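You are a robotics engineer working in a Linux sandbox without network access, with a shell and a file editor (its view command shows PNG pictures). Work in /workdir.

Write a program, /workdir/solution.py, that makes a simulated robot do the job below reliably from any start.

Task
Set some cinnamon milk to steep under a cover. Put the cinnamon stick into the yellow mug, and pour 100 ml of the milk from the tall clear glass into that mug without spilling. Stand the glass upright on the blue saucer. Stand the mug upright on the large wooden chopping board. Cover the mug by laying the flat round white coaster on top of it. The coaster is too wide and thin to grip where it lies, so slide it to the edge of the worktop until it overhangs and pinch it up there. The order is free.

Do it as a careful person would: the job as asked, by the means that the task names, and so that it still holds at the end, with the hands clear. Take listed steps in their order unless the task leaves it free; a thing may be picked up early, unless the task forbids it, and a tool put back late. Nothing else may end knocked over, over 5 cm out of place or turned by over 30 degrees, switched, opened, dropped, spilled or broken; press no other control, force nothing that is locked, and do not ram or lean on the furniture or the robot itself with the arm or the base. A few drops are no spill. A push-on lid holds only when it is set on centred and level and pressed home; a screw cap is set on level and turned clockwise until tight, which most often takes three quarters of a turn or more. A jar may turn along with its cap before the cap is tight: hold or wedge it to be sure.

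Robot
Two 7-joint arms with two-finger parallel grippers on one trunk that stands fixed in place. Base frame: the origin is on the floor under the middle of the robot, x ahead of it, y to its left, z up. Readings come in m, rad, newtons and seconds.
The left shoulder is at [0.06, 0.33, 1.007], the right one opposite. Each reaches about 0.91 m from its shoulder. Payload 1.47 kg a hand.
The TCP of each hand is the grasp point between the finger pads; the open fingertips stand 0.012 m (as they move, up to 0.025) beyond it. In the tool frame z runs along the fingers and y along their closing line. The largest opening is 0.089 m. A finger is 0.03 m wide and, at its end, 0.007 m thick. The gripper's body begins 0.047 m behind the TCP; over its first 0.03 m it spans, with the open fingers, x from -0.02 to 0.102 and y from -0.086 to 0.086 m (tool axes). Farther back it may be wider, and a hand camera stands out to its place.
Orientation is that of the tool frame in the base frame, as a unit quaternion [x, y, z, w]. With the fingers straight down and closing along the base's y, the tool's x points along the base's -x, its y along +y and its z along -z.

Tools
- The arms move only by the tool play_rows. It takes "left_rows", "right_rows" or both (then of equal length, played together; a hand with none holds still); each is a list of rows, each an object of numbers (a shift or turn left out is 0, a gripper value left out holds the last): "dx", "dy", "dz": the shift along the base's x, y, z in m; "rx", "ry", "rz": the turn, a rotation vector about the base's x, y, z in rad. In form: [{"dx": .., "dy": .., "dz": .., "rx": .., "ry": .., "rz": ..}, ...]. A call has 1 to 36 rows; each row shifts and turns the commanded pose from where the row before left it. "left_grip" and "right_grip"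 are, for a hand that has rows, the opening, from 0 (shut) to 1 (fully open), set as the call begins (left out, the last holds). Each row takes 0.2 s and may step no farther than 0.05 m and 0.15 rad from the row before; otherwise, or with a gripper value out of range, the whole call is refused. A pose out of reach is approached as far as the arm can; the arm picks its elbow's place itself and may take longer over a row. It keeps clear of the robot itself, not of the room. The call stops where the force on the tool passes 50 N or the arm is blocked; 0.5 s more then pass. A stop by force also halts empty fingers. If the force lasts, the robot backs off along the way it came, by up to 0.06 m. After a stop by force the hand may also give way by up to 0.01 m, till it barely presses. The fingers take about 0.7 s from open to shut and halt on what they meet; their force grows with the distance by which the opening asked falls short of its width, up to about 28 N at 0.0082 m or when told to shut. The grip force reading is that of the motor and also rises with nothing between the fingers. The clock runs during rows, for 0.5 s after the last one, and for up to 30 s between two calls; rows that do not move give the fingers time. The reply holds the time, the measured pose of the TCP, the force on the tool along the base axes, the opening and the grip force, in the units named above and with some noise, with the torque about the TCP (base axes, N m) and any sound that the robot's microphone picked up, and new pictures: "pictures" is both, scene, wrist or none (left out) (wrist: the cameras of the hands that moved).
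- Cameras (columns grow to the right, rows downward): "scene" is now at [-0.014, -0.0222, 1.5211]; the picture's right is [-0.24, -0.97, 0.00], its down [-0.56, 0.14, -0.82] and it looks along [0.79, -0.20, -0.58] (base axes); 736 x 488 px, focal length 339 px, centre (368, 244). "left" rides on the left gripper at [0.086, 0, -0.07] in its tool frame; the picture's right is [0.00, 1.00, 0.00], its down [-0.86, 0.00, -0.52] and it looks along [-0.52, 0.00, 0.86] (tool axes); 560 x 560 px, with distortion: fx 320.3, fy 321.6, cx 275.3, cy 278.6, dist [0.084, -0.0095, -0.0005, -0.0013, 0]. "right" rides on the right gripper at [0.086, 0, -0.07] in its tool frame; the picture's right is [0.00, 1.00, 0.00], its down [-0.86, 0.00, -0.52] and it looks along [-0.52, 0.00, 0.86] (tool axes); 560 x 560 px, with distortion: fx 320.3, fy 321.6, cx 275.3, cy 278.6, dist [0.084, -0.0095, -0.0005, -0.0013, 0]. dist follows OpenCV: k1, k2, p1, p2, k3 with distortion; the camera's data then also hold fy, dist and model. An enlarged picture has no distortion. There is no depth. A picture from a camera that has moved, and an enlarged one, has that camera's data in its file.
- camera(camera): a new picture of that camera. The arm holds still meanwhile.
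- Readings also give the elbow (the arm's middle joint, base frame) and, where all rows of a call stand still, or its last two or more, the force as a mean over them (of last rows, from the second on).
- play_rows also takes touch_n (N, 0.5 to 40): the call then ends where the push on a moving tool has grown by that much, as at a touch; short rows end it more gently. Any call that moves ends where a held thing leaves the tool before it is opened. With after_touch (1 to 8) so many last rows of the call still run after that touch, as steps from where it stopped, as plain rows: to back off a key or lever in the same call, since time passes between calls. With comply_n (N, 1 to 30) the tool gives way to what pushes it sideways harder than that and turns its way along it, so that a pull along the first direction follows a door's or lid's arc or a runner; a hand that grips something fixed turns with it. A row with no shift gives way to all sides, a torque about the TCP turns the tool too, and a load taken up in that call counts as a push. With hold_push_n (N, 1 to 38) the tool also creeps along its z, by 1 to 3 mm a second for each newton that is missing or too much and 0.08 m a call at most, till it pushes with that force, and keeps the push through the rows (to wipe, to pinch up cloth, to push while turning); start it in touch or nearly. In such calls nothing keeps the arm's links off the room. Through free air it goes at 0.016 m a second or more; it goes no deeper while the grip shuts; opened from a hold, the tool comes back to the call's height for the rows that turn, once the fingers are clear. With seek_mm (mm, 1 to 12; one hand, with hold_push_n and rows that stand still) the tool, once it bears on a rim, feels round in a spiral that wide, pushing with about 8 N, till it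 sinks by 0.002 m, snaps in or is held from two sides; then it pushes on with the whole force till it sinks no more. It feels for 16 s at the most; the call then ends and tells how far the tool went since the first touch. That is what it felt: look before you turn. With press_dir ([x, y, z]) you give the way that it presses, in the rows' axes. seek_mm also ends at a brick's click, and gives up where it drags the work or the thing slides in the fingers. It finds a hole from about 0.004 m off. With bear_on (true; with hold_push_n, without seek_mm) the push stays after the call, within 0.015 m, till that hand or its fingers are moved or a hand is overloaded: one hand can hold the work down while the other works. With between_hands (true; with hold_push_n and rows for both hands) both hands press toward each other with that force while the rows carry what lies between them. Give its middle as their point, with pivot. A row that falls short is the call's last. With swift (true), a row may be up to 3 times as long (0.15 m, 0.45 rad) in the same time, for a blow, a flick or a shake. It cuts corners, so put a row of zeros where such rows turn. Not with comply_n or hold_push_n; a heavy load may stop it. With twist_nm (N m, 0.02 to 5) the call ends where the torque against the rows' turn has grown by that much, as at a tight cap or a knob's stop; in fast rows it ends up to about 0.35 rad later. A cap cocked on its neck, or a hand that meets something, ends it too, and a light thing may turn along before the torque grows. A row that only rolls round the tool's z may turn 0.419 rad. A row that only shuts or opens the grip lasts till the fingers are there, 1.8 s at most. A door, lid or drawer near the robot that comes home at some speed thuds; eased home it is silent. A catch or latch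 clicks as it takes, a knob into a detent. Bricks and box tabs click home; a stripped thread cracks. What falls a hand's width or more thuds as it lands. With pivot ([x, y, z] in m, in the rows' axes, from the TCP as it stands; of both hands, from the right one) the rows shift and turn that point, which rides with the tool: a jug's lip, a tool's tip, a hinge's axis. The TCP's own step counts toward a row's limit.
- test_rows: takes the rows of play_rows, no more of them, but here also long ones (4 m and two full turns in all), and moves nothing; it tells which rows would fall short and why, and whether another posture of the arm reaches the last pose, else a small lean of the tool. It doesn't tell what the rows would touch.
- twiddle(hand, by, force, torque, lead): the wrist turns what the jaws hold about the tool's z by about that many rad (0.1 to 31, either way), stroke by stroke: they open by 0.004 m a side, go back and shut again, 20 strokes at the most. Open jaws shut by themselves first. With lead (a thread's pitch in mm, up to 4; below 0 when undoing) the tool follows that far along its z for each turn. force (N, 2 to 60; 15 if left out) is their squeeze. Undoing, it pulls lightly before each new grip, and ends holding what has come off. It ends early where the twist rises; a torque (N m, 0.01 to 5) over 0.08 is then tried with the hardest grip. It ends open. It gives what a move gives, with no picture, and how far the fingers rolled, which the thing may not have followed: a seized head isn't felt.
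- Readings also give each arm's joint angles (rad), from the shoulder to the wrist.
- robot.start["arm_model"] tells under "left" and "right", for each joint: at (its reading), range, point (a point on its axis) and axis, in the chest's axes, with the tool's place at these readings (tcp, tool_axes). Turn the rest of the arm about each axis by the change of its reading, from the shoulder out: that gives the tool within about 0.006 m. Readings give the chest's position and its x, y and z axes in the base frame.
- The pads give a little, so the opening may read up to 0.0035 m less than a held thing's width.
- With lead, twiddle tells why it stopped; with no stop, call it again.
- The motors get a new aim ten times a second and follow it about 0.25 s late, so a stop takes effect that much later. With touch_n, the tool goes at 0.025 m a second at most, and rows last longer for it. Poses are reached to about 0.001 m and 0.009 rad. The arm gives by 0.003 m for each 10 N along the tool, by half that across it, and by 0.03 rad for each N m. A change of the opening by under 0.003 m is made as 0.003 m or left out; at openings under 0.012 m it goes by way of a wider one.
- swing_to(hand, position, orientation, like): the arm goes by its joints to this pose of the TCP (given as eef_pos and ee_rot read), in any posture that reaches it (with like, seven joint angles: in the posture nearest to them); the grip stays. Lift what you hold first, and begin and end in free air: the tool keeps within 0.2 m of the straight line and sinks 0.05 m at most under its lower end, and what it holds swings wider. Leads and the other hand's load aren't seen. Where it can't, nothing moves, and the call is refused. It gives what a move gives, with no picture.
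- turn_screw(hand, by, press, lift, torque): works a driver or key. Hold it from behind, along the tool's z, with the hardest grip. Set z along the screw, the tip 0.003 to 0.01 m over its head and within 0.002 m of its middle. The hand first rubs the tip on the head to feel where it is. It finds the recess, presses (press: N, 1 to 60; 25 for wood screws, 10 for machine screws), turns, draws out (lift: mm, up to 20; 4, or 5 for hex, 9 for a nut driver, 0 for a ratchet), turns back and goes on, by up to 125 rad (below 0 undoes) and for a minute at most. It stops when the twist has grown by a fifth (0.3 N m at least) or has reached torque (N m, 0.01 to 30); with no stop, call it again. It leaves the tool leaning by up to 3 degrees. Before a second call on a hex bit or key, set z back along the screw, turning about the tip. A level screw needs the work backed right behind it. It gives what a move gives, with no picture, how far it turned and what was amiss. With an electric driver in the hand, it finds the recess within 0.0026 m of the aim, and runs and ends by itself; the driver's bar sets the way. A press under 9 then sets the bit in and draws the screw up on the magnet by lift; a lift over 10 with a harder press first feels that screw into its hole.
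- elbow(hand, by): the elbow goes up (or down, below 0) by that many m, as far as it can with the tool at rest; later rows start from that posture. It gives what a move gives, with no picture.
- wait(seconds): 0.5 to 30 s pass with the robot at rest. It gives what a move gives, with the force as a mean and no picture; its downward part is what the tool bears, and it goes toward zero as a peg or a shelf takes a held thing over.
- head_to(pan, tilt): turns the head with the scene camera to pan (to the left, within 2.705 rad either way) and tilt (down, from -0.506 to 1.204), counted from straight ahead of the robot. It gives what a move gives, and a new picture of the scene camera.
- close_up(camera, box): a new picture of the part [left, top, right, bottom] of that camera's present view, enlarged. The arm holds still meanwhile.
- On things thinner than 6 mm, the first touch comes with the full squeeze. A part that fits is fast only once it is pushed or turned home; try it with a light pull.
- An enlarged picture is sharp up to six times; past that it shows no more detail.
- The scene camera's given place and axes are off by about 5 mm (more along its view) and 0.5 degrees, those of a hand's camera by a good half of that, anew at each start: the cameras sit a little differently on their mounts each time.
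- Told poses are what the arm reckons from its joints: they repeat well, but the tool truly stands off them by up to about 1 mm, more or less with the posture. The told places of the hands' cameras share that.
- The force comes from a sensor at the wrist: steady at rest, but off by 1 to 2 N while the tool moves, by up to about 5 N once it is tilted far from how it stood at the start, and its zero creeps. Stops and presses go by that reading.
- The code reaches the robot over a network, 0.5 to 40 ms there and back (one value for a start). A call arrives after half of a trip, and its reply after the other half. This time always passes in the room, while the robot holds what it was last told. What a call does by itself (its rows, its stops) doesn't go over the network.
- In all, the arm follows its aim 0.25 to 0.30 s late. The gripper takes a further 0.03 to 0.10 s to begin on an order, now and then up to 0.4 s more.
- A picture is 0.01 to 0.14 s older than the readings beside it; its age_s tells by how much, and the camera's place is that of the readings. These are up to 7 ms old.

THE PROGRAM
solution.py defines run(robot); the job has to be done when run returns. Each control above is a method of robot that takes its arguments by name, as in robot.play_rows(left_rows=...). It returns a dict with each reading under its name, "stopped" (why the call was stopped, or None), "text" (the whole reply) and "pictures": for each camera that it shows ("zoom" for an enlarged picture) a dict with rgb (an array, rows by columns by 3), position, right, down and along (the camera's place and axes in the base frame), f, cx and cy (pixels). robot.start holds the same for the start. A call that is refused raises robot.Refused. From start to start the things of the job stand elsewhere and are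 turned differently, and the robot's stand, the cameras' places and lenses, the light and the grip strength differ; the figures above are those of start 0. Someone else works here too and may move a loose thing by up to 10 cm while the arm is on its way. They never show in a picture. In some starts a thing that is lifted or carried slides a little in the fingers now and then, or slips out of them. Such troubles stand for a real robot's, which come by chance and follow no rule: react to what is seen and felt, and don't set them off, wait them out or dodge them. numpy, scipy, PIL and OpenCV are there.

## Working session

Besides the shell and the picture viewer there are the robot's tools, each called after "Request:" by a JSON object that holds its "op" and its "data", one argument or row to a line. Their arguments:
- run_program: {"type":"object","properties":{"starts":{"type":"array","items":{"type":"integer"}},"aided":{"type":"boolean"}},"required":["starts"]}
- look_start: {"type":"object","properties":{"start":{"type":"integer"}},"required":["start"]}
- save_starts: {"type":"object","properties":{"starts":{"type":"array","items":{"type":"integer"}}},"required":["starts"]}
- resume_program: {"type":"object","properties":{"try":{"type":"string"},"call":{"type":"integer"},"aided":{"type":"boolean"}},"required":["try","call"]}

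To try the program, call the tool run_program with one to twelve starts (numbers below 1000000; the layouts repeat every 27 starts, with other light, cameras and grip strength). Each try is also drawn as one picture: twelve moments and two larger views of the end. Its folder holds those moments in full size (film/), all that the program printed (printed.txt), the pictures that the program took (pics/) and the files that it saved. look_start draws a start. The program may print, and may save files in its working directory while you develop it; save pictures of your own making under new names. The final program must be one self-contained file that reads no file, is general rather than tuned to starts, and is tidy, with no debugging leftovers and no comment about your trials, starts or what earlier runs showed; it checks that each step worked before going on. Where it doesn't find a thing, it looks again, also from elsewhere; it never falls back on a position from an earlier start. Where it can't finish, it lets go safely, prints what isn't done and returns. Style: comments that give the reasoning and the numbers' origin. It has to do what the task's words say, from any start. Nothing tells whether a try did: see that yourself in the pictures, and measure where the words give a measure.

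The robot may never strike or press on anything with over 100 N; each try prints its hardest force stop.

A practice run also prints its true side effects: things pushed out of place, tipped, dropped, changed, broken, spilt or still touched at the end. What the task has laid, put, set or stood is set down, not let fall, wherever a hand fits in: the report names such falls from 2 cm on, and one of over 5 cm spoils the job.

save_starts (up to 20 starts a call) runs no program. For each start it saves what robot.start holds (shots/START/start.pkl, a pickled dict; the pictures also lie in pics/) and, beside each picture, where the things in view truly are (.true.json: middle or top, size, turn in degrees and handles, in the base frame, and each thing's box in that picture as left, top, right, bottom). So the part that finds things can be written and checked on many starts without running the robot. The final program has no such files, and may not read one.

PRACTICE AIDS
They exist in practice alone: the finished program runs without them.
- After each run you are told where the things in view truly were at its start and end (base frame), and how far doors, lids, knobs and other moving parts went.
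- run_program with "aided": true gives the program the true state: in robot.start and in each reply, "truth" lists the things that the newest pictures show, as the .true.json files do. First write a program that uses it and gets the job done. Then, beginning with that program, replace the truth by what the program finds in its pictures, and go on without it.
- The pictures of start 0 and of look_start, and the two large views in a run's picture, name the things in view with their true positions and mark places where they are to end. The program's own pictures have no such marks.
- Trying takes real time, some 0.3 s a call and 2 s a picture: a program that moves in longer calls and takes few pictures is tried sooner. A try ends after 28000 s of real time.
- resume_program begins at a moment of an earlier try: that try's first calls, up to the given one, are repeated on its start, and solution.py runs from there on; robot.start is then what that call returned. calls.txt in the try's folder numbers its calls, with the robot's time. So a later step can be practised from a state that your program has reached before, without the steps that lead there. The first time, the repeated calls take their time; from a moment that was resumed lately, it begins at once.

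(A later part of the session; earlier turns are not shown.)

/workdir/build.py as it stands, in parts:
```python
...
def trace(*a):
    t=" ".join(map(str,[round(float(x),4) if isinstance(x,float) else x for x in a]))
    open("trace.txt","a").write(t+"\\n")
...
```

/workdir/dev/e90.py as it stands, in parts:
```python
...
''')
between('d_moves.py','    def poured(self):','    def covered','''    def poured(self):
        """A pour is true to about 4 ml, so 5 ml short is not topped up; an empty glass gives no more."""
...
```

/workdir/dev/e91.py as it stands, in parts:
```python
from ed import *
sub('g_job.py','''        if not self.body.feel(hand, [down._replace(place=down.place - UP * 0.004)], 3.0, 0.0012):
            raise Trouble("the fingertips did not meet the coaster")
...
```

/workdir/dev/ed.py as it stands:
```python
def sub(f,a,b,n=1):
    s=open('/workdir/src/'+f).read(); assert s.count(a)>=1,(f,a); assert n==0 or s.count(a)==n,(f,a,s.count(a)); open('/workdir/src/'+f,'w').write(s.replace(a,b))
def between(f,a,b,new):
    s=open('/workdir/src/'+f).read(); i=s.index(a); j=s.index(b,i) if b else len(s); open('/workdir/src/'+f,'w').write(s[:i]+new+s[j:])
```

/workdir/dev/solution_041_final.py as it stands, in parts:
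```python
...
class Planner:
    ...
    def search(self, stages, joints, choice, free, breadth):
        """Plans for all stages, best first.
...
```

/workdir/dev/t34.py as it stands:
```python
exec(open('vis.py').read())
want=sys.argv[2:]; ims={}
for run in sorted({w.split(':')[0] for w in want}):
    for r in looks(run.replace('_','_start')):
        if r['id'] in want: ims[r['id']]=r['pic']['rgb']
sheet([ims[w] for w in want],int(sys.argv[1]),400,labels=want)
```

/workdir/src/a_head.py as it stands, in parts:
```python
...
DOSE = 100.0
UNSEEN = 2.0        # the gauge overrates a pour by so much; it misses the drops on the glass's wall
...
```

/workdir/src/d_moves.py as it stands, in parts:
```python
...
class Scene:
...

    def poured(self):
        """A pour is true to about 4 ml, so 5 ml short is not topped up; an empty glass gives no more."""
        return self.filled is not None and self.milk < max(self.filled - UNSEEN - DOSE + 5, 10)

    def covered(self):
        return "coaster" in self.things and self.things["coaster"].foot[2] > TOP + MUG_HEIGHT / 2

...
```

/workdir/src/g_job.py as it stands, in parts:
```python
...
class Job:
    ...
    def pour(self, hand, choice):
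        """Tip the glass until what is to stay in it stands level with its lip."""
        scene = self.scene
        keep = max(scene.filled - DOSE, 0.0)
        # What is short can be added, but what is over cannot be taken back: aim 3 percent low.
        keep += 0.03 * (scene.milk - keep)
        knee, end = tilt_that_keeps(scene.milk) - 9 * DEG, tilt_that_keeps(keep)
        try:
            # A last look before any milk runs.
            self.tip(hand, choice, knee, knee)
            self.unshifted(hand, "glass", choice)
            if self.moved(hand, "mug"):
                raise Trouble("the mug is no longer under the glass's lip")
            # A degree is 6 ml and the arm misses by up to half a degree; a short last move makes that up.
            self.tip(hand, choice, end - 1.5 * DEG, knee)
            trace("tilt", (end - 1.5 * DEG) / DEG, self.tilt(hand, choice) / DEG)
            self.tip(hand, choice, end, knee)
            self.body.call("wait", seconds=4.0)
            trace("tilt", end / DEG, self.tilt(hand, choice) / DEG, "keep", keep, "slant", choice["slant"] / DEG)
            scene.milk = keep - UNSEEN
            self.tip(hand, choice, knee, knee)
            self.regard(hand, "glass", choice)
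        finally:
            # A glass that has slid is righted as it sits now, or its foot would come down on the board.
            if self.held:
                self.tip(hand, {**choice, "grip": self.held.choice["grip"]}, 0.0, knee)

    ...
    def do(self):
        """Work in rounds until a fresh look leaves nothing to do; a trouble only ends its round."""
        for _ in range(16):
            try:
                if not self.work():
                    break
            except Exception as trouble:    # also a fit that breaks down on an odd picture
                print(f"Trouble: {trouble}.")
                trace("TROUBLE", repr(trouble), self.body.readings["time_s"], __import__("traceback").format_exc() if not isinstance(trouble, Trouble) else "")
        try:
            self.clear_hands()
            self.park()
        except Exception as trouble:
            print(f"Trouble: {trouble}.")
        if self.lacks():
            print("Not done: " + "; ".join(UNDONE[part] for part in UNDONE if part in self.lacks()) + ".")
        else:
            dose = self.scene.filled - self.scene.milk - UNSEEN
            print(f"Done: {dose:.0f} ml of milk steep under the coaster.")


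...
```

Request:
{"op": "run_program", "data": {
  "starts": [196,197,198,199,200,201,202,203,204,205,206,207],
  "aided": true
}}

```text
start 196: the program ran to its end; ended at 380 s after 191 calls; force stops 0; side effects: none; picture: runs/045_start196/film.png
truly, at the start (base frame, m): cinnamon stick middle [0.503, 0.344, 0.915], turned -55.0 degrees; yellow mug middle [0.779, 0.2, 0.956], turned 0.0 degrees; tall glass middle [0.737, 0.464, 0.98], turned 88.0 degrees; saucer middle [0.58, 0.502, 0.919], turned 3.0 degrees; large chopping board top [0.715, -0.085, 0.928], turned 0.0 degrees; coaster middle [0.554, 0.184, 0.913], turned 144.0 degrees
truly, at the end (base frame, m): yellow mug middle [0.629, -0.034, 0.974], turned -19.0 degrees; tall glass middle [0.581, 0.499, 0.986], turned 49.0 degrees; saucer middle [0.58, 0.502, 0.919], turned 3.0 degrees; coaster middle [0.61, -0.028, 1.024], turned 139.0 degrees
truly, parts that move: island top drawer slides from 0 (shut) to 430 (open) mm: 0 at the start, 0 to 0 on the way, 0 at the end; island cupboard door turns from 0 (shut) to 105 (open) degrees: 0 at the start, 0 to 0 on the way, 0 at the end
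Done: 96 ml of milk steep under the coaster.

start 197: the program ran to its end; ended at 504 s after 218 calls; force stops 0; side effects: none; picture: runs/045_start197/film.png
truly, at the start (base frame, m): cinnamon stick middle [0.689, 0.166, 0.915], turned 107.0 degrees; yellow mug middle [0.713, 0.329, 0.956], turned 87.0 degrees; tall glass middle [0.709, 0.621, 0.98], turned -25.0 degrees; saucer middle [0.547, 0.577, 0.919], turned 136.0 degrees; large chopping board top [0.715, -0.085, 0.928], turned 0.0 degrees; coaster middle [0.582, 0.248, 0.913], turned -96.0 degrees
truly, at the end (base frame, m): yellow mug middle [0.616, -0.019, 0.974], turned 87.0 degrees; tall glass middle [0.544, 0.582, 0.986], turned -17.0 degrees; saucer middle [0.547, 0.577, 0.919], turned 137.0 degrees; coaster middle [0.612, -0.034, 1.024], turned -116.0 degrees
truly, parts that move: island top drawer slides from 0 (shut) to 430 (open) mm: 0 at the start, 0 to 0 on the way, 0 at the end; island cupboard door turns from 0 (shut) to 105 (open) degrees: 0 at the start, 0 to 0 on the way, 0 at the end
Done: 97 ml of milk steep under the coaster.

start 198: the program ran to its end; ended at 460 s after 214 calls; force stops 0; side effects: none; picture: runs/045_start198/film.png
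truly, at the start (base frame, m): cinnamon stick middle [0.654, 0.327, 0.915], turned 146.0 degrees; yellow mug middle [0.779, 0.2, 0.956], turned 0.0 degrees; tall glass middle [0.63, 0.449, 0.98], turned 127.0 degrees; saucer middle [0.672, 0.613, 0.919], turned -152.0 degrees; large chopping board top [0.715, -0.085, 0.928], turned 0.0 degrees; coaster middle [0.559, 0.194, 0.913], turned 148.0 degrees
truly, at the end (base frame, m): yellow mug middle [0.632, -0.04, 0.974], turned -18.0 degrees; tall glass middle [0.674, 0.614, 0.986], turned 112.0 degrees; saucer middle [0.672, 0.613, 0.919], turned -152.0 degrees; coaster middle [0.61, -0.031, 1.024], turned 138.0 degrees
truly, parts that move: island top drawer slides from 0 (shut) to 430 (open) mm: 0 at the start, 0 to 0 on the way, 0 at the end; island cupboard door turns from 0 (shut) to 105 (open) degrees: 0 at the start, 0 to 0 on the way, 0 at the end
Done: 103 ml of milk steep under the coaster.

start 199: the program ran to its end; ended at 374 s after 176 calls; force stops 0; side effects: none; picture: runs/045_start199/film.png
truly, at the start (base frame, m): cinnamon stick middle [0.635, 0.372, 0.915], turned 96.0 degrees; yellow mug middle [0.763, 0.338, 0.956], turned 45.0 degrees; tall glass middle [0.559, 0.665, 0.98], turned -82.0 degrees; saucer middle [0.323, 0.462, 0.919], turned -65.0 degrees; large chopping board top [0.919, 0.092, 0.928], turned 45.0 degrees; coaster middle [0.614, 0.185, 0.913], turned 49.0 degrees
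truly, at the end (base frame, m): yellow mug middle [0.831, 0.057, 0.974], turned 18.0 degrees; tall glass middle [0.327, 0.462, 0.986], turned -139.0 degrees; saucer middle [0.323, 0.462, 0.919], turned -65.0 degrees; coaster middle [0.813, 0.052, 1.024], turned 12.0 degrees
truly, parts that move: island top drawer slides from 0 (shut) to 430 (open) mm: 0 at the start, 0 to 0 on the way, 0 at the end; island cupboard door turns from 0 (shut) to 105 (open) degrees: 0 at the start, 0 to 0 on the way, 0 at the end
Done: 100 ml of milk steep under the coaster.

start 200: the program ran to its end; ended at 405 s after 200 calls; force stops 0; side effects: none; picture: runs/045_start200/film.png
truly, at the start (base frame, m): cinnamon stick middle [0.586, 0.539, 0.915], turned -116.0 degrees; yellow mug middle [0.779, 0.2, 0.956], turned 0.0 degrees; tall glass middle [0.686, 0.559, 0.98], turned 54.0 degrees; saucer middle [0.531, 0.359, 0.919], turned -2.0 degrees; large chopping board top [0.715, -0.085, 0.928], turned 0.0 degrees; coaster middle [0.631, 0.193, 0.913], turned 82.0 degrees
truly, at the end (base frame, m): yellow mug middle [0.635, -0.046, 0.974], turned -16.0 degrees; tall glass middle [0.534, 0.356, 0.986], turned -1.0 degrees; saucer middle [0.531, 0.359, 0.919], turned -2.0 degrees; coaster middle [0.617, -0.039, 1.024], turned 70.0 degrees
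truly, parts that move: island top drawer slides from 0 (shut) to 430 (open) mm: 0 at the start, 0 to 0 on the way, 0 at the end; island cupboard door turns from 0 (shut) to 105 (open) degrees: 0 at the start, 0 to 0 on the way, 0 at the end
Done: 98 ml of milk steep under the coaster.

start 201: the program ran to its end; ended at 513 s after 232 calls; force stops 0; side effects: none; picture: runs/045_start201/film.png
truly, at the start (base frame, m): cinnamon stick middle [0.521, 0.458, 0.915], turned 104.0 degrees; yellow mug middle [0.763, 0.338, 0.956], turned 45.0 degrees; tall glass middle [0.465, 0.608, 0.98], turned 101.0 degrees; saucer middle [0.327, 0.476, 0.919], turned -159.0 degrees; large chopping board top [0.919, 0.092, 0.928], turned 45.0 degrees; coaster middle [0.639, 0.168, 0.913], turned 33.0 degrees
truly, at the end (base frame, m): yellow mug middle [0.829, 0.06, 0.974], turned 20.0 degrees; tall glass middle [0.329, 0.478, 0.986], turned 36.0 degrees; saucer middle [0.327, 0.476, 0.919], turned -159.0 degrees; large chopping board top [0.919, 0.092, 0.928], turned 45.0 degrees; coaster middle [0.809, 0.055, 1.024], turned -13.0 degrees
truly, parts that move: island top drawer slides from 0 (shut) to 430 (open) mm: 0 at the start, 0 to 0 on the way, 0 at the end; island cupboard door turns from 0 (shut) to 105 (open) degrees: 0 at the start, 0 to 0 on the way, 0 at the end
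Done: 101 ml of milk steep under the coaster.

start 202: the program ran to its end; ended at 524 s after 247 calls; force stops 0; side effects: none; picture: runs/045_start202/film.png
truly, at the start (base frame, m): cinnamon stick middle [0.681, 0.236, 0.915], turned -73.0 degrees; yellow mug middle [0.779, 0.2, 0.956], turned 0.0 degrees; tall glass middle [0.715, 0.612, 0.98], turned -10.0 degrees; saucer middle [0.536, 0.549, 0.919], turned -63.0 degrees; large chopping board top [0.715, -0.085, 0.928], turned 0.0 degrees; coaster middle [0.56, 0.182, 0.913], turned -74.0 degrees
truly, at the end (base frame, m): yellow mug middle [0.628, -0.039, 0.974], turned -18.0 degrees; tall glass middle [0.535, 0.546, 0.986], turned -129.0 degrees; saucer middle [0.536, 0.549, 0.919], turned -63.0 degrees; coaster middle [0.608, -0.032, 1.024], turned -99.0 degrees
truly, parts that move: island top drawer slides from 0 (shut) to 430 (open) mm: 0 at the start, 0 to 0 on the way, 0 at the end; island cupboard door turns from 0 (shut) to 105 (open) degrees: 0 at the start, 0 to 0 on the way, 0 at the end
Done: 101 ml of milk steep under the coaster.

start 203: the program ran to its end; ended at 836 s after 411 calls; force stops 0; side effects: none; picture: runs/045_start203/film.png
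truly, at the start (base frame, m): cinnamon stick middle [0.551, 0.562, 0.915], turned -6.0 degrees; yellow mug middle [0.779, 0.25, 0.956], turned 0.0 degrees; tall glass middle [0.709, 0.491, 0.98], turned -23.0 degrees; saucer middle [0.601, 0.683, 0.919], turned 17.0 degrees; large chopping board top [0.715, -0.035, 0.928], turned 0.0 degrees; coaster middle [0.62, 0.255, 0.913], turned 164.0 degrees
truly, at the end (base frame, m): yellow mug middle [0.627, -0.002, 0.974], turned -70.0 degrees; tall glass middle [0.599, 0.681, 0.986], turned -51.0 degrees; saucer middle [0.601, 0.683, 0.919], turned 18.0 degrees; coaster middle [0.617, 0.019, 1.024], turned 150.0 degrees
truly, parts that move: island top drawer slides from 0 (shut) to 430 (open) mm: 0 at the start, 0 to 0 on the way, 0 at the end; island cupboard door turns from 0 (shut) to 105 (open) degrees: 0 at the start, 0 to 0 on the way, 0 at the end
Trouble: the glass has slid in the fingers.
Trouble: the glass has slid in the fingers.
Trouble: the glass has slid in the fingers.
Done: 96 ml of milk steep under the coaster.

start 204: the program ran to its end; ended at 472 s after 228 calls; force stops 0; side effects: none; picture: runs/045_start204/film.png
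truly, at the start (base frame, m): cinnamon stick middle [0.737, 0.481, 0.915], turned -139.0 degrees; yellow mug middle [0.724, 0.273, 0.956], turned 73.0 degrees; tall glass middle [0.66, 0.592, 0.98], turned -92.0 degrees; saucer middle [0.576, 0.442, 0.919], turned 69.0 degrees; large chopping board top [0.715, -0.035, 0.928], turned 0.0 degrees; coaster middle [0.53, 0.237, 0.913], turned -79.0 degrees
truly, at the end (base frame, m): yellow mug middle [0.629, 0.018, 0.974], turned 38.0 degrees; tall glass middle [0.578, 0.444, 0.986], turned -179.0 degrees; saucer middle [0.576, 0.442, 0.919], turned 69.0 degrees; coaster middle [0.614, 0.006, 1.024], turned -98.0 degrees
truly, parts that move: island top drawer slides from 0 (shut) to 430 (open) mm: 0 at the start, 0 to 0 on the way, 0 at the end; island cupboard door turns from 0 (shut) to 105 (open) degrees: 0 at the start, 0 to 0 on the way, 0 at the end
Done: 96 ml of milk steep under the coaster.

start 205: the program ran to its end; ended at 894 s after 420 calls; force stops 0; side effects: none; picture: runs/045_start205/film.png
truly, at the start (base frame, m): cinnamon stick middle [0.736, 0.354, 0.915], turned 6.0 degrees; yellow mug middle [0.779, 0.25, 0.956], turned 0.0 degrees; tall glass middle [0.596, 0.473, 0.98], turned 102.0 degrees; saucer middle [0.676, 0.643, 0.919], turned -163.0 degrees; large chopping board top [0.715, -0.035, 0.928], turned 0.0 degrees; coaster middle [0.539, 0.23, 0.913], turned 15.0 degrees
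truly, at the end (base frame, m): yellow mug middle [0.612, -0.04, 0.974], turned -50.0 degrees; tall glass middle [0.676, 0.641, 0.986], turned 50.0 degrees; saucer middle [0.676, 0.643, 0.919], turned -163.0 degrees; large chopping board top [0.715, -0.035, 0.928], turned 0.0 degrees; coaster middle [0.6, -0.026, 1.024], turned -19.0 degrees
truly, parts that move: island top drawer slides from 0 (shut) to 430 (open) mm: 0 at the start, 0 to 0 on the way, 0 at the end; island cupboard door turns from 0 (shut) to 105 (open) degrees: 0 at the start, 0 to 0 on the way, 0 at the end
Trouble: the glass has slid in the fingers.
Trouble: the coaster is not where it was.
Done: 95 ml of milk steep under the coaster.

start 206: the program ran to its end; ended at 529 s after 268 calls; force stops 0; side effects: none; picture: runs/045_start206/film.png
truly, at the start (base frame, m): cinnamon stick middle [0.55, 0.416, 0.915], turned 147.0 degrees; yellow mug middle [0.763, 0.338, 0.956], turned 45.0 degrees; tall glass middle [0.521, 0.665, 0.98], turned 120.0 degrees; saucer middle [0.39, 0.377, 0.919], turned -46.0 degrees; large chopping board top [0.919, 0.092, 0.928], turned 45.0 degrees; coaster middle [0.596, 0.21, 0.913], turned -73.0 degrees
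truly, at the end (base frame, m): yellow mug middle [0.816, 0.078, 0.974], turned 46.0 degrees; tall glass middle [0.39, 0.376, 0.986], turned 104.0 degrees; saucer middle [0.39, 0.377, 0.919], turned -46.0 degrees; large chopping board top [0.919, 0.092, 0.928], turned 45.0 degrees; coaster middle [0.801, 0.064, 1.024], turned -120.0 degrees
truly, parts that move: island top drawer slides from 0 (shut) to 430 (open) mm: 0 at the start, 0 to 0 on the way, 0 at the end; island cupboard door turns from 0 (shut) to 105 (open) degrees: 0 at the start, 0 to 0 on the way, 0 at the end
Trouble: the mug has slid in the fingers.
Trouble: the glass has slid in the fingers.
Done: 96 ml of milk steep under the coaster.

start 207: the program ran to its end; ended at 458 s after 217 calls; force stops 0; side effects: none; picture: runs/045_start207/film.png
truly, at the start (base frame, m): cinnamon stick middle [0.724, -0.02, 0.915], turned -152.0 degrees; yellow mug middle [0.73, -0.331, 0.956], turned -81.0 degrees; tall glass middle [0.713, -0.16, 0.98], turned 20.0 degrees; saucer middle [0.56, -0.009, 0.919], turned 117.0 degrees; large chopping board top [0.715, -0.585, 0.928], turned 0.0 degrees; coaster middle [0.582, -0.274, 0.913], turned 6.0 degrees
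truly, at the end (base frame, m): yellow mug middle [0.646, -0.594, 0.974], turned -115.0 degrees; tall glass middle [0.562, -0.013, 0.986], turned -8.0 degrees; saucer middle [0.56, -0.009, 0.919], turned 117.0 degrees; large chopping board top [0.715, -0.585, 0.928], turned 0.0 degrees; coaster middle [0.654, -0.574, 1.024], turned -16.0 degrees
truly, parts that move: island top drawer slides from 0 (shut) to 430 (open) mm: 0 at the start, 0 to 0 on the way, 0 at the end
Done: 97 ml of milk steep under the coaster.
```

```bash
cd /workdir/dev; for d in ../runs/045_start*; do echo $(basename $d) $(grep "^gauge" $d/trace.txt | awk '{printf "%.0f(%.2f) ",$2,$3}'); done;  grep -n "TROUBLE\|STEP\|^tilt\|coaster" ../runs/045_start205/trace.txt | tail -42 | cut -c1-170
```

```text
045_start196 164(0.66) 66(0.73)
045_start197 166(0.58) 73(0.53) 73(0.52) 67(0.56)
045_start198 160(0.78) 64(0.77) 64(0.75) 55(0.78)
045_start199 144(0.76) 42(0.63)
045_start200 178(0.78) 78(0.71)
045_start201 156(0.78) 71(0.74) 70(0.78) 52(0.76)
045_start202 131(0.77) 35(0.78) 35(0.78) 28(0.72)
045_start203 148(0.69) 57(0.76) 58(0.77) 61(0.41) 52(0.66) 61(0.51) 57(0.80) 57(0.75) 56(0.41) 51(0.69) 60(0.44) 51(0.69) 52(0.56) 56(0.56) 50(0.78)
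045_start204 141(0.78) 47(0.76) 46(0.80) 44(0.76)
045_start205 171(0.78) 75(0.72) 75(0.70) 74(0.74) 75(0.73) 76(0.61) 75(0.60) 74(0.74) 75(0.65) 73(0.77)
045_start206 160(0.70) 155(0.61) 160(0.72) 62(0.75)
045_start207 142(0.70) 45(0.80) 47(0.74) 43(0.76)
270:TROUBLE Trouble('the glass has slid in the fingers') 454.9 
310:  sight coaster -0.8493 0.0286 [ 0.782  -0.3276  0.    ] 0.91
311:  sight coaster 0.0393 0.0329 [ 0.9262 -0.1236  0.    ] 0.928
312:  sight coaster 0.4297 0.0201 [0.5261 0.2356 0.    ] 0.91
313:  sight coaster 0.1222 0.0276 [0.514 0.687 0.   ] 0.91
326:  sight coaster 0.2388 0.0053 [0.5402 0.229  0.    ] 0.91
332:  sight coaster 0.0954 0.0034 [0.5411 0.6614 0.    ] 0.91
339:  sight coaster 0.4959 0.0039 [0.5407 0.2279 0.    ] 0.91
340:STEP pour_milk 503.9
369:tilt 74.512 74.8479
370:tilt 76.012 75.7473 keep 70.981 slant -28.0
391:STEP pour_milk 595.1
418:tilt 74.5134 74.3733
419:tilt 76.0134 76.0491 keep 70.969 slant -28.0
440:STEP slide_coaster 708.6
442:PIC 118 left advance/slide_coaster/reach/look_round/hand_views t=717.4
443:  sight coaster 0.549 0.0029 [0.5394 0.2302 0.    ] 0.91
444:PIC 119 left advance/slide_coaster/reach/find/look_at/hand_views t=719.7
445:  sight coaster 0.6351 0.0026 [0.5388 0.2303 0.    ] 0.91
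450:PIC 120 left advance/slide_coaster/look_out/look_round/hand_views t=737.9
454:  sight coaster 0.4723 0.0037 [0.5044 0.2287 0.    ] 0.91
455:STEP cover_mug 737.9
459:  sight coaster 0.313 0.0054 [0.5033 0.228  0.    ] 0.91
462:  sight coaster 0.2777 0.0193 [0.4886 0.2335 0.    ] 0.91
464:TROUBLE Trouble('the coaster is not where it was') 755.1 
490:  sight coaster -0.8423 0.0301 [ 0.8224 -0.3384  0.    ] 0.91
491:  sight coaster 0.0642 0.0194 [ 0.5104 -0.1949  0.    ] 0.928
492:  sight coaster 0.4233 0.0192 [0.4903 0.2341 0.    ] 0.91
493:  sight coaster 0.1313 0.0333 [0.5131 0.8759 0.    ] 0.91
506:  sight coaster 0.1495 0.0031 [ 0.559  -0.1397  0.    ] 0.928
513:  sight coaster 0.101 0.0033 [0.5406 0.6005 0.    ] 0.91
519:  sight coaster 0.5141 0.0039 [0.504 0.227 0.   ] 0.91
520:STEP cover_mug 798.7
525:  sight coaster 0.3842 0.0052 [0.5035 0.2272 0.    ] 0.91
528:grip coaster 0.0072 28.0
557:  sight coaster -0.8441 0.0286 [ 0.7828 -0.3276  0.    ] 0.91
558:  sight coaster 0.6268 0.022 [ 0.588  -0.0165  0.    ] 1.02
559:  sight coaster 0.7497 0.0219 [ 0.5859 -0.0183  0.    ] 1.02
560:  sight coaster 0.1123 0.0208 [0.5181 0.3308 0.    ] 0.91
573:  sight coaster 0.5748 0.0028 [ 0.6004 -0.0264  0.    ] 1.02
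597:  sight coaster 0.8257 0.0071 [ 0.6024 -0.029   0.    ] 1.02
598:END 894.0 cpu 120.4633 {'board': [0.717, -0.0398, 0.91], 'saucer': [0.6761, 0.6419, 0.91], 'mug': [0.5998, -0.0276, 0.928], 'glass': [0.6781, 0.6414, 0.915], 'coaster
```

```bash
cd /workdir/dev; cat > t89.py <<'E'
import re,glob,numpy as np
np.set_printoptions(precision=1,suppress=True,linewidth=170)
R=[]
for d in sorted(glob.glob('/workdir/runs/03[89]_start*')+glob.glob('/workdir/runs/0[4-9]*_start*')):
    try: t=open(d+'/trace.txt').read()
    except: continue
    ms=list(re.finditer(r'^tilt (\S+) (\S+) keep (\S+) slant (\S+)',t,re.M))
    for i,m in enumerate(ms):
        end,act,keep,slant=map(float,m.groups()); after=t[m.end():ms[i+1].start() if i+1<len(ms) else None]
        g=[float(a) for a,b in re.findall(r'^gauge (\S+) (\S+)',after,re.M) if float(b)>.48]
        g0=[float(a) for a,b in re.findall(r'^gauge (\S+) (\S+)',t[:m.start()],re.M) if float(b)>.48]
        s=re.search(r'seat glass \S+ \[(.*?)\] (\S+)',after); slid=np.linalg.norm(list(map(float,s.group(1).split())))
        if g: R.append((int(d.split('/')[-1][:3]),g0[-1]-keep,keep,keep-g[0],slid*1000,act-end))
R=np.array(R); ok=R[:,4]<1.3
for nm,k in (('first',R[:,1]>60),('topup big',(R[:,1]<60)&(R[:,1]>8)),('topup small',R[:,1]<=8)):
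    y=R[k&ok,3]; print(nm,len(y),y.mean().round(2),y.std().round(2),np.sort(y)); print('   slid',np.sort(R[k&~ok,3]))
for run in np.unique(R[:,0]):
    y=R[(R[:,0]==run)&ok&(R[:,1]>60),3]; print(run,len(y),y.mean().round(1),y.std().round(1))
k=ok&(R[:,1]>60); X=np.c_[np.ones(k.sum()),R[k,2]-60,R[k,5]]; c=np.linalg.lstsq(X,R[k,3],rcond=None)[0]; print(c.round(3).tolist(),(R[k,3]-X@c).std())
k=ok&(R[:,1]<60); X=np.c_[np.ones(k.sum()),R[k,2]-60,R[k,5]]; c=np.linalg.lstsq(X,R[k,3],rcond=None)[0]; print(c.round(3).tolist(),(R[k,3]-X@c).std())
E
python t89.py
```

```text
first 74 1.93 4.65 [-10.   -8.1  -7.2  -6.1  -4.7  -4.   -3.8  -3.8  -3.7  -3.1  -2.3  -2.3  -2.1  -2.   -1.8  -1.4  -1.2  -1.2  -1.2  -1.1  -1.   -0.8  -0.8  -0.1  -0.    0.2   0.3   0.3
   0.4   0.7   0.7   0.9   0.9   1.3   1.4   1.6   2.1   2.2   2.4   2.4   2.5   2.6   2.7   2.9   2.9   3.1   3.6   3.6   3.7   3.9   3.9   4.    4.1   4.9   5.    5.4
   5.7   5.7   5.9   6.1   6.2   6.2   6.6   6.7   6.8   6.9   7.1   7.1   7.3   7.6   8.7   9.8  11.3  18.1]
   slid [-29.8 -27.6 -11.8  -9.2  -8.5  -0.8   6.6   7.1]
topup big 6 0.58 4.57 [-9.2  0.3  1.3  3.2  3.8  4. ]
   slid []
topup small 13 -0.42 2.59 [-3.2 -3.1 -2.4 -2.3 -2.2 -1.8 -1.3 -0.8 -0.1  0.5  3.   3.2  5.2]
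   slid []
38.0 11 1.9 3.9
39.0 12 4.5 3.5
40.0 10 -0.6 4.7
42.0 11 3.2 5.9
43.0 10 2.1 4.9
44.0 9 2.5 3.6
45.0 11 -0.5 2.9
[1.843, 0.015, 9.838] 4.1980412328340835
[0.051, 0.029, 3.212] 3.3157346954666163
```

```bash
cd /workdir/dev; cat > e92.py <<'E'
from ed import *
between('d_moves.py','    def poured(self):','    def covered','''    def owed(self):
        """The milk that has yet to go into the mug."""
        return DOSE - max(self.filled - self.milk - UNSEEN, 0.0)

    def poured(self):
        """A pour is true to about 4 ml, so 5 ml short is not topped up; an empty glass gives no more."""
        return self.filled is not None and (self.owed() < 5 or self.milk < 10)

''')
sub('g_job.py','''        keep = max(scene.filled - DOSE, 0.0)
        # What is short can be added, but what is over cannot be taken back: aim 3 percent low.
        keep += 0.03 * (scene.milk - keep)
''','''        # What is short can be added, but what is over cannot be taken back: aim 3 percent low.
        keep = max(scene.milk - 0.97 * scene.owed(), 0.0)
''')
sub('g_job.py','''            dose = self.scene.filled - self.scene.milk - UNSEEN
            print(f"Done: {dose:.0f} ml of milk steep under the coaster.")''','''            print(f"Done: {DOSE - self.scene.owed():.0f} ml of milk steep under the coaster.")''')
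E
PYTHONPATH=. python e92.py; grep -n "owed\|UNSEEN" ../src/*.py; export OMP_NUM_THREADS=1; grep -n "PIC\|TROUBLE" ../runs/045_start205/trace.txt | sed -n '/cover_mug/,+6p' | head -12; sed -n 455,465p ../runs/045_start205/trace.txt
```

```text
../src/a_head.py:22:UNSEEN = 2.0        # the gauge overrates a pour by so much; it misses the drops on the glass's wall
../src/d_moves.py:95:    def owed(self):
../src/d_moves.py:97:        return DOSE - max(self.filled - self.milk - UNSEEN, 0.0)
../src/d_moves.py:101:        return self.filled is not None and (self.owed() < 5 or self.milk < 10)
../src/e4_eyes.py:244:        """Measure the milk in the glass that stands before a hand. Returns whether it showed."""
../src/g_job.py:304:        keep = max(scene.milk - 0.97 * scene.owed(), 0.0)
../src/g_job.py:318:            scene.milk = keep - UNSEEN
../src/g_job.py:577:            print(f"Done: {DOSE - self.scene.owed():.0f} ml of milk steep under the coaster.")
457:PIC 121 right advance/cover_mug/reach/look_round/hand_views t=750.5
458:PIC 122 right advance/cover_mug/reach/find/look_at/hand_views t=753.7
460:PIC 123 scene advance/cover_mug/reach/find/look_at/head_views t=755.1
461:PIC 124 zoom advance/cover_mug/reach/find/look_at t=755.1
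464:TROUBLE Trouble('the coaster is not where it was') 755.1 
465:PIC 125 scene survey/survey/head_views t=768.1
466:PIC 126 zoom survey/survey t=768.1
522:PIC 137 right advance/cover_mug/reach/look_round/hand_views t=812.7
524:PIC 138 right advance/cover_mug/reach/find/look_at/hand_views t=815.9
529:PIC 139 right advance/cover_mug/moved/look_at/hand_views t=831.4
532:PIC 140 scene survey/survey/head_views t=850.7
533:PIC 141 zoom survey/survey t=850.7
STEP cover_mug 737.9
begin right 1.1083 [ 0.5856  0.029   0.6748  2.047  -1.9402  1.0105  0.6001] 1
PIC 121 right advance/cover_mug/reach/look_round/hand_views t=750.5
PIC 122 right advance/cover_mug/reach/find/look_at/hand_views t=753.7
  sight coaster 0.313 0.0054 [0.5033 0.228  0.    ] 0.91
PIC 123 scene advance/cover_mug/reach/find/look_at/head_views t=755.1
PIC 124 zoom advance/cover_mug/reach/find/look_at t=755.1
  sight coaster 0.2777 0.0193 [0.4886 0.2335 0.    ] 0.91
  sight mug 0.3101 0.0677 [0.4895 0.0085 0.    ] 0.91
TROUBLE Trouble('the coaster is not where it was') 755.1 
PIC 125 scene survey/survey/head_views t=768.1
```

```bash
cd /workdir/dev; export OMP_NUM_THREADS=1; python t34.py 4 045_205:121 045_205:122 045_205:124 045_205:138; cat ../src/e2_find.py; for d in ../runs/04[2-5]_start*; do grep -A1 "cover_mug/reach/find/look_at/hand_views" $d/trace.txt | grep "sight coaster" | awk '{printf "%.2f ",$3}'; done
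```

```text
# ---------------------------------------------------------------------------------------------
# Finding things that stand or lie on the worktop
# ---------------------------------------------------------------------------------------------

def correlate(image, kernel):
    return cv2.filter2D(image.astype(np.float32), -1, kernel.astype(np.float32),
                        borderType=cv2.BORDER_CONSTANT)


def polar_grid(radius, cell):
    steps = np.arange(-int(radius / cell) - 4, int(radius / cell) + 5) * cell
    return np.hypot(steps[:, None], steps), np.arctan2(steps, steps[:, None])


def ring_match(slopes, covered, radius, cell, rising=False, arc=None):
    """For each cell, how well edges run round it at a radius: 1 is perfect, 0 is chance.

    With "rising" the channel has to grow outward there; otherwise any step or line counts.
    "arc" limits the match to the half that faces that direction.
    """
    distance, angle = polar_grid(radius, cell)
    weight = np.exp(-0.5 * ((distance - radius) / max(cell, 0.001)) ** 2)
    if arc is not None:
        weight *= np.cos(angle - arc) > 0
    weight /= weight.sum()
    a, b = slopes[..., 0], slopes[..., 1]
    if not rising:
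        a, b, angle = a * a - b * b, 2 * a * b, 2 * angle
    match = correlate(a, weight * np.cos(angle)) + correlate(b, weight * np.sin(angle))
    # A ring that is partly out of view is judged by the rest, if that is most of it.
    return match / np.maximum(correlate(covered, weight), 0.6)


def band_mean(image, covered, inner, outer, cell):
    """For each cell, the image's mean between two radii round it."""
    distance, _ = polar_grid(outer, cell)
    band = (distance >= inner) & (distance <= outer)
    band = band / band.sum()
    return correlate(image * covered, band) / np.maximum(correlate(covered, band), 0.4)


def saucer_match(view, patch, z):
    rgb, covered = patch.seen_in(view, z + SAUCER_HEIGHT - 0.001)
    rim = ring_match(edges(warmth(rgb), covered, 0.06), covered, SAUCER_RADIUS, patch.cell, rising=True)
    return rim * ramp(band_mean(warmth(rgb) < -0.35, covered, 0.04, 0.06, patch.cell), 0.15, 0.4)


def saucer_glimpse(view, patch, z):
    """For when the hand hides its rim: the disc that takes in all that is blue and nothing white."""
    rgb, covered = patch.seen_in(view, z + SAUCER_HEIGHT - 0.004)
    blue = covered & (warmth(rgb) < -0.3)
    # White that is seen through the glass may be the milk's gleam on its wall.
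    plain = view.sample(view.clear, view.project(patch.points + UP * (z + SAUCER_HEIGHT - 0.004))) > 0.9
    white = plain & is_light(rgb) & (warmth(rgb) > -0.1)
    disc = polar_grid(SAUCER_RADIUS, patch.cell)[0] < SAUCER_RADIUS
    return correlate(1.0 * blue - white, disc) / max(blue.sum(), 0.1 * disc.sum())


def yellow_ring(rgb, covered, radius, cell):
    """For each cell, how much more yellow it is just outside a radius than within."""
    return (band_mean(yellowness(rgb), covered, radius, radius + 0.004, cell)
            - band_mean(yellowness(rgb), covered, 0, radius - 0.005, cell))


def mug_match(view, patch, z):
    """The mug is white inside, so its rim is a yellow ring whichever way one looks at it."""
    rgb, covered = patch.seen_in(view, z + MUG_HEIGHT)
    inner = ring_match(edges(yellowness(rgb), covered, 0.03), covered, MUG_INNER, patch.cell, rising=True)
    # Any edge of the board is half such a ring, but wood is paler and redder than the rim all round.
    yellow = (yellowness(rgb) > 0.3) & (np.abs(redness(rgb)) < 0.25)
    return (inner * ramp(yellow_ring(rgb, covered, MUG_INNER, patch.cell), 0.04, 0.16)
            * ramp(band_mean(yellow, covered, MUG_INNER, MUG_INNER + 0.004, patch.cell), 0.3, 0.6))


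def coaster_match(view, patch, z):
    """White on white, the coaster shows only by the thin shade beyond the edge of its top."""
    rgb, covered = patch.seen_in(view, z + COASTER_HEIGHT)
    slopes = edges(-lightness(rgb), covered, 0.003)
    edge, within = (0.7 * ring_match(slopes, covered, radius, patch.cell)
                    + 0.3 * ring_match(slopes, covered, radius, patch.cell, rising=True)
                    for radius in (COASTER_RADIUS, COASTER_RADIUS - 0.008))
    pale = (np.abs(warmth(rgb)) < 0.3) & is_light(rgb)
    return (edge - np.maximum(within, 0)) * ramp(band_mean(pale, covered, 0, 0.06, patch.cell), 0.45, 0.7)


def glass_match(view, patch, z):
    """The clear glass shows by the colourless ring of its rim and by the near half of its foot."""
    rgb, covered = patch.seen_in(view, z + GLASS_HEIGHT)
    rim = ring_match(edges(lightness(rgb), covered, 0.004), covered, GLASS_BORE[1], patch.cell)
    rim *= ramp(yellow_ring(rgb, covered, GLASS_BORE[1], patch.cell), 0.35, 0.15)
    rgb, covered = patch.seen_in(view, z + 0.001)
    foot = ring_match(edges(lightness(rgb), covered, 0.004), covered, GLASS_BORE[0], patch.cell,
                      arc=bearing(view.position - patch.middle) - patch.yaw)
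    return 0.7 * rim + 0.3 * foot


def peak(match, patch):
    """The place and value of a map's highest point, between the cells."""
    row, column = np.unravel_index(np.argmax(match), match.shape)
    around = np.s_[max(row - 2, 0):row + 3, max(column - 2, 0):column + 3]
    weight = np.maximum(match[around] - 0.8 * match[row, column], 0) + 1e-9
    return np.average(patch.points[around], axis=(0, 1), weights=weight), float(match[row, column])


# Each finder returns the best candidate as (place, yaw, score). "handicap" is taken off the score
# in each cell: much where the thing cannot be, a little away from where it was last seen.

def find_round(match, view, patch, z, handicap, _):
    place, score = peak(match(view, patch, z) - handicap, patch)
    return place, 0.0, score


def find_mug(view, patch, z, handicap, known_yaw):
    """The handle is where its line shows yellow outside the body, or else hidden by the body."""
    place, score = peak(mug_match(view, patch, z) - handicap, patch)
    foot, yaws = at_height(place, z), np.arange(-180, 180, 2) * DEG
    yellow = blurred(np.minimum(view.rgb[..., 0], view.rgb[..., 1]) - view.rgb[..., 2], 0.7)
    full = np.median(view.sample(yellow, view.project(foot + circle(MUG_INNER + 0.002, MUG_HEIGHT, 40))))
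    body = view.silhouette(foot + np.vstack([circle(MUG_RADIUS + 0.002, MUG_HEIGHT, 20),
                                             circle(MUG_RADIUS - 0.002, 0.0, 20)]))
    pixels = view.project(foot + np.array([[heading(yaw) * reach + UP * height
                                            for reach, height in HANDLE_LINE] for yaw in yaws]))
    votes = (ramp(view.sample(yellow, pixels), 0.55 * full, 0.95 * full + 1) - 0.4) * view.shows(pixels)
    votes = (votes * (1 - view.sample(body, pixels))).sum(1)
    if known_yaw is not None:
        votes += 0.3 * np.exp(5 * (np.cos(yaws - known_yaw) - 1))
    votes = sum(np.roll(votes, step) for step in range(-3, 4))
    return place, float(yaws[np.argmax(votes)]), score


def find_stick(view, patch, z, handicap, _):
    """A brown streak of the right size on light ground, darker than the board's grain."""
    rgb, covered = patch.seen_in(view, z + STICK_HEIGHT * 0.6)
    count, labels, boxes, _ = cv2.connectedComponentsWithStats((is_brown(rgb) & covered).astype(np.uint8))
    light, level, best = is_light(rgb), lightness(rgb), (patch.middle, 0.0, 0.0)
    for label in range(1, count):
        if 0.4 < boxes[label, cv2.CC_STAT_AREA] * patch.cell ** 2 / (STICK_LENGTH * STICK_WIDTH) < 2.2:
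            blob = labels == label
            points = patch.points[blob]
            axes = np.linalg.svd(points - points.mean(0), full_matrices=False)[2]
            low, high = (points @ axes.T).min(0), (points @ axes.T).max(0)
            fringe = (cv2.dilate(blob.astype(np.uint8), np.ones((13, 13))) > 0) & ~blob
            length, width, _ = high - low
            score = (ramp(abs(length - STICK_LENGTH), 0.018, 0.006) * ramp(width, 0.03, 0.02)
                     * ramp(level[fringe].mean() - level[blob].mean(), 0.2, 0.4)
                     * light[fringe].mean() - handicap[blob].mean())
            if score > best[2]:
                best = (low + high) / 2 @ axes, bearing(axes[0]), float(score)
    return best


def find_board(view, patch, z, handicap, known_yaw):
    """The rectangle that takes in all the light wood and none of the white top, even if part is hidden."""
    rgb, covered = patch.seen_in(view, z + BOARD_HEIGHT * 0.7)
    warm = warmth(rgb)
    light = covered & is_light(rgb) & (warm > -0.15)
    if light.sum() < 50:
        return patch.middle, 0.0, 0.0
    # The least warm of the light cells tell the worktop's tint under this light and camera.
    excess = warm - min(np.percentile(warm[light], 20), 0.18)
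    kinds = (2 * ramp(excess, 0.05, 0.12) - 1) * light * (excess < 0.5)
    distance, angle = polar_grid(np.hypot(*BOARD_SIZE) / 2, patch.cell)
    # Three tenths of the board have to be in view for a full score.
    enough = max(np.maximum(kinds, 0).sum(), 0.3 * np.prod(BOARD_SIZE) / patch.cell ** 2)

    def best_at(yaw):
        spans = distance * np.abs([np.cos(angle + patch.yaw - yaw), np.sin(angle + patch.yaw - yaw)])
        inside = np.prod([ramp(size / 2 - span, -patch.cell / 2, patch.cell / 2)
                          for size, span in zip(BOARD_SIZE, spans)], axis=0)
        place, score = peak(correlate(kinds, inside) / enough - handicap, patch)
        turned = 0.0 if known_yaw is None else abs(np.sin(yaw - known_yaw))
        return place, yaw, score - 0.3 * turned

    best = max(map(best_at, (known_yaw or 0.0) + np.arange(-90, 90, 10) * DEG), key=lambda found: found[2])
    return max(map(best_at, best[1] + np.arange(-6, 7) * DEG), key=lambda found: found[2])


# For each thing: its finder, the cell to work in, its height, and the least score that is believed,
# halfway between its own and that of other things. A change of less than "slack" is not believed.
Finder = namedtuple("Finder", "find cell height least slack", defaults=(0.0,))
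FINDERS = {"board": Finder(find_board, 0.005, BOARD_HEIGHT, 0.5),
           "saucer": Finder(partial(find_round, saucer_match), 0.0015, SAUCER_HEIGHT, 0.35),
           "mug": Finder(find_mug, 0.0012, MUG_HEIGHT, 0.4),
           "glass": Finder(partial(find_round, glass_match), 0.0012, GLASS_HEIGHT, 0.5),
           "coaster": Finder(partial(find_round, coaster_match), 0.0012, COASTER_HEIGHT, 0.33),
           "stick": Finder(find_stick, 0.0012, STICK_HEIGHT, 0.5)}

# Finders for looking past a held thing. The mug hides the board's corners; the glass bends the
# mug's outline by up to 0.013, and hides all but a sliver of the saucer.
PAST_HELD = {("mug", "board"): FINDERS["board"]._replace(slack=0.04),
             ("glass", "mug"): FINDERS["mug"]._replace(slack=0.016),
             ("glass", "saucer"): Finder(partial(find_round, saucer_glimpse), 0.002, SAUCER_HEIGHT,
                                         least=0.5, slack=0.02)}


def corners_in(view, board):
    """How many of the board's corners are in view; it takes three to place it."""
    corners = np.array([(x, y, 0) for x in (-0.5, 0.5) for y in (-0.5, 0.5)]) * (*BOARD_SIZE, 0)
    return view.shows(view.project(board.foot + corners @ turn(UP * board.yaw).T)).sum()


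def stick_shows_in(view, mug):
    """Whether a square centimetre of brown is seen through the mug's mouth."""
    patch = Patch(mug, 0.0, (MUG_INNER, MUG_INNER), 0.001)
    rgb, covered = patch.seen_in(view, mug[2] + MUG_HEIGHT)
    within = flat(patch.points - mug) < MUG_INNER - 0.003
    return (is_brown(rgb) & covered & within).sum() * patch.cell ** 2 > 0.0001


def worktop_middle(views, patch):
    """The place along the edge round which the most of the white top shows over the dark cupboards."""
    votes = 0
    for view in views:
        rgb, covered = patch.seen_in(view, TOP - TOP_THICKNESS)
        before, _, behind = (part.mean(0) for part in np.array_split(lightness(rgb), 3))
        votes += np.where(behind - before > 0.6, 1, -1) * covered.all(0)
    sums = np.convolve(votes, np.ones(int(TOP_WIDTH / patch.cell)), "same")
    return float(patch.points[0, sums == sums.max()].mean(0) @ heading(patch.yaw + np.pi / 2))


def front_edge(view, z, patch, facings):
    """The longest straight line with light behind it and dark before it: (facing, distance, length)."""
    rgb, covered = patch.seen_in(view, z)
    slopes = edges(lightness(rgb), covered, 0.15)
    strong = (slopes ** 2).sum(-1) > 0.1
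    slopes, points = slopes[strong] @ turn(UP * patch.yaw)[:2, :2].T, patch.points[strong]
    best = (0.0, 0.0, 0.0)
    for facing in facings:
        votes = np.maximum(slopes @ heading(facing)[:2], 0) ** 6
        distances = points @ heading(facing)
        sums, bins = np.histogram(distances, np.arange(0.2, 0.9, patch.cell), weights=votes)
        sums = np.convolve(sums, (0.25, 0.5, 0.25), "same")
        near = np.abs(distances - bins[np.argmax(sums)] - patch.cell / 2) < 2.5 * patch.cell
        if sums.max() * patch.cell > best[2]:
            best = facing, float(np.average(distances[near], weights=votes[near])), sums.max() * patch.cell
    return best


0.40 0.52 0.42 0.45 0.50 0.46 0.44 0.43 0.45 0.42 0.37 0.36 0.37 0.39 0.39 0.44 0.42 0.35 0.38 0.35 0.51 0.38 0.43 0.47 0.49 0.43 0.44 0.37 0.46 0.49 0.43 0.50 0.45 0.43 0.39 0.37 0.41 0.42 0.46 0.47 0.38 0.41 0.43 0.46 0.41 0.31 0.38 0.48 0.51 
```

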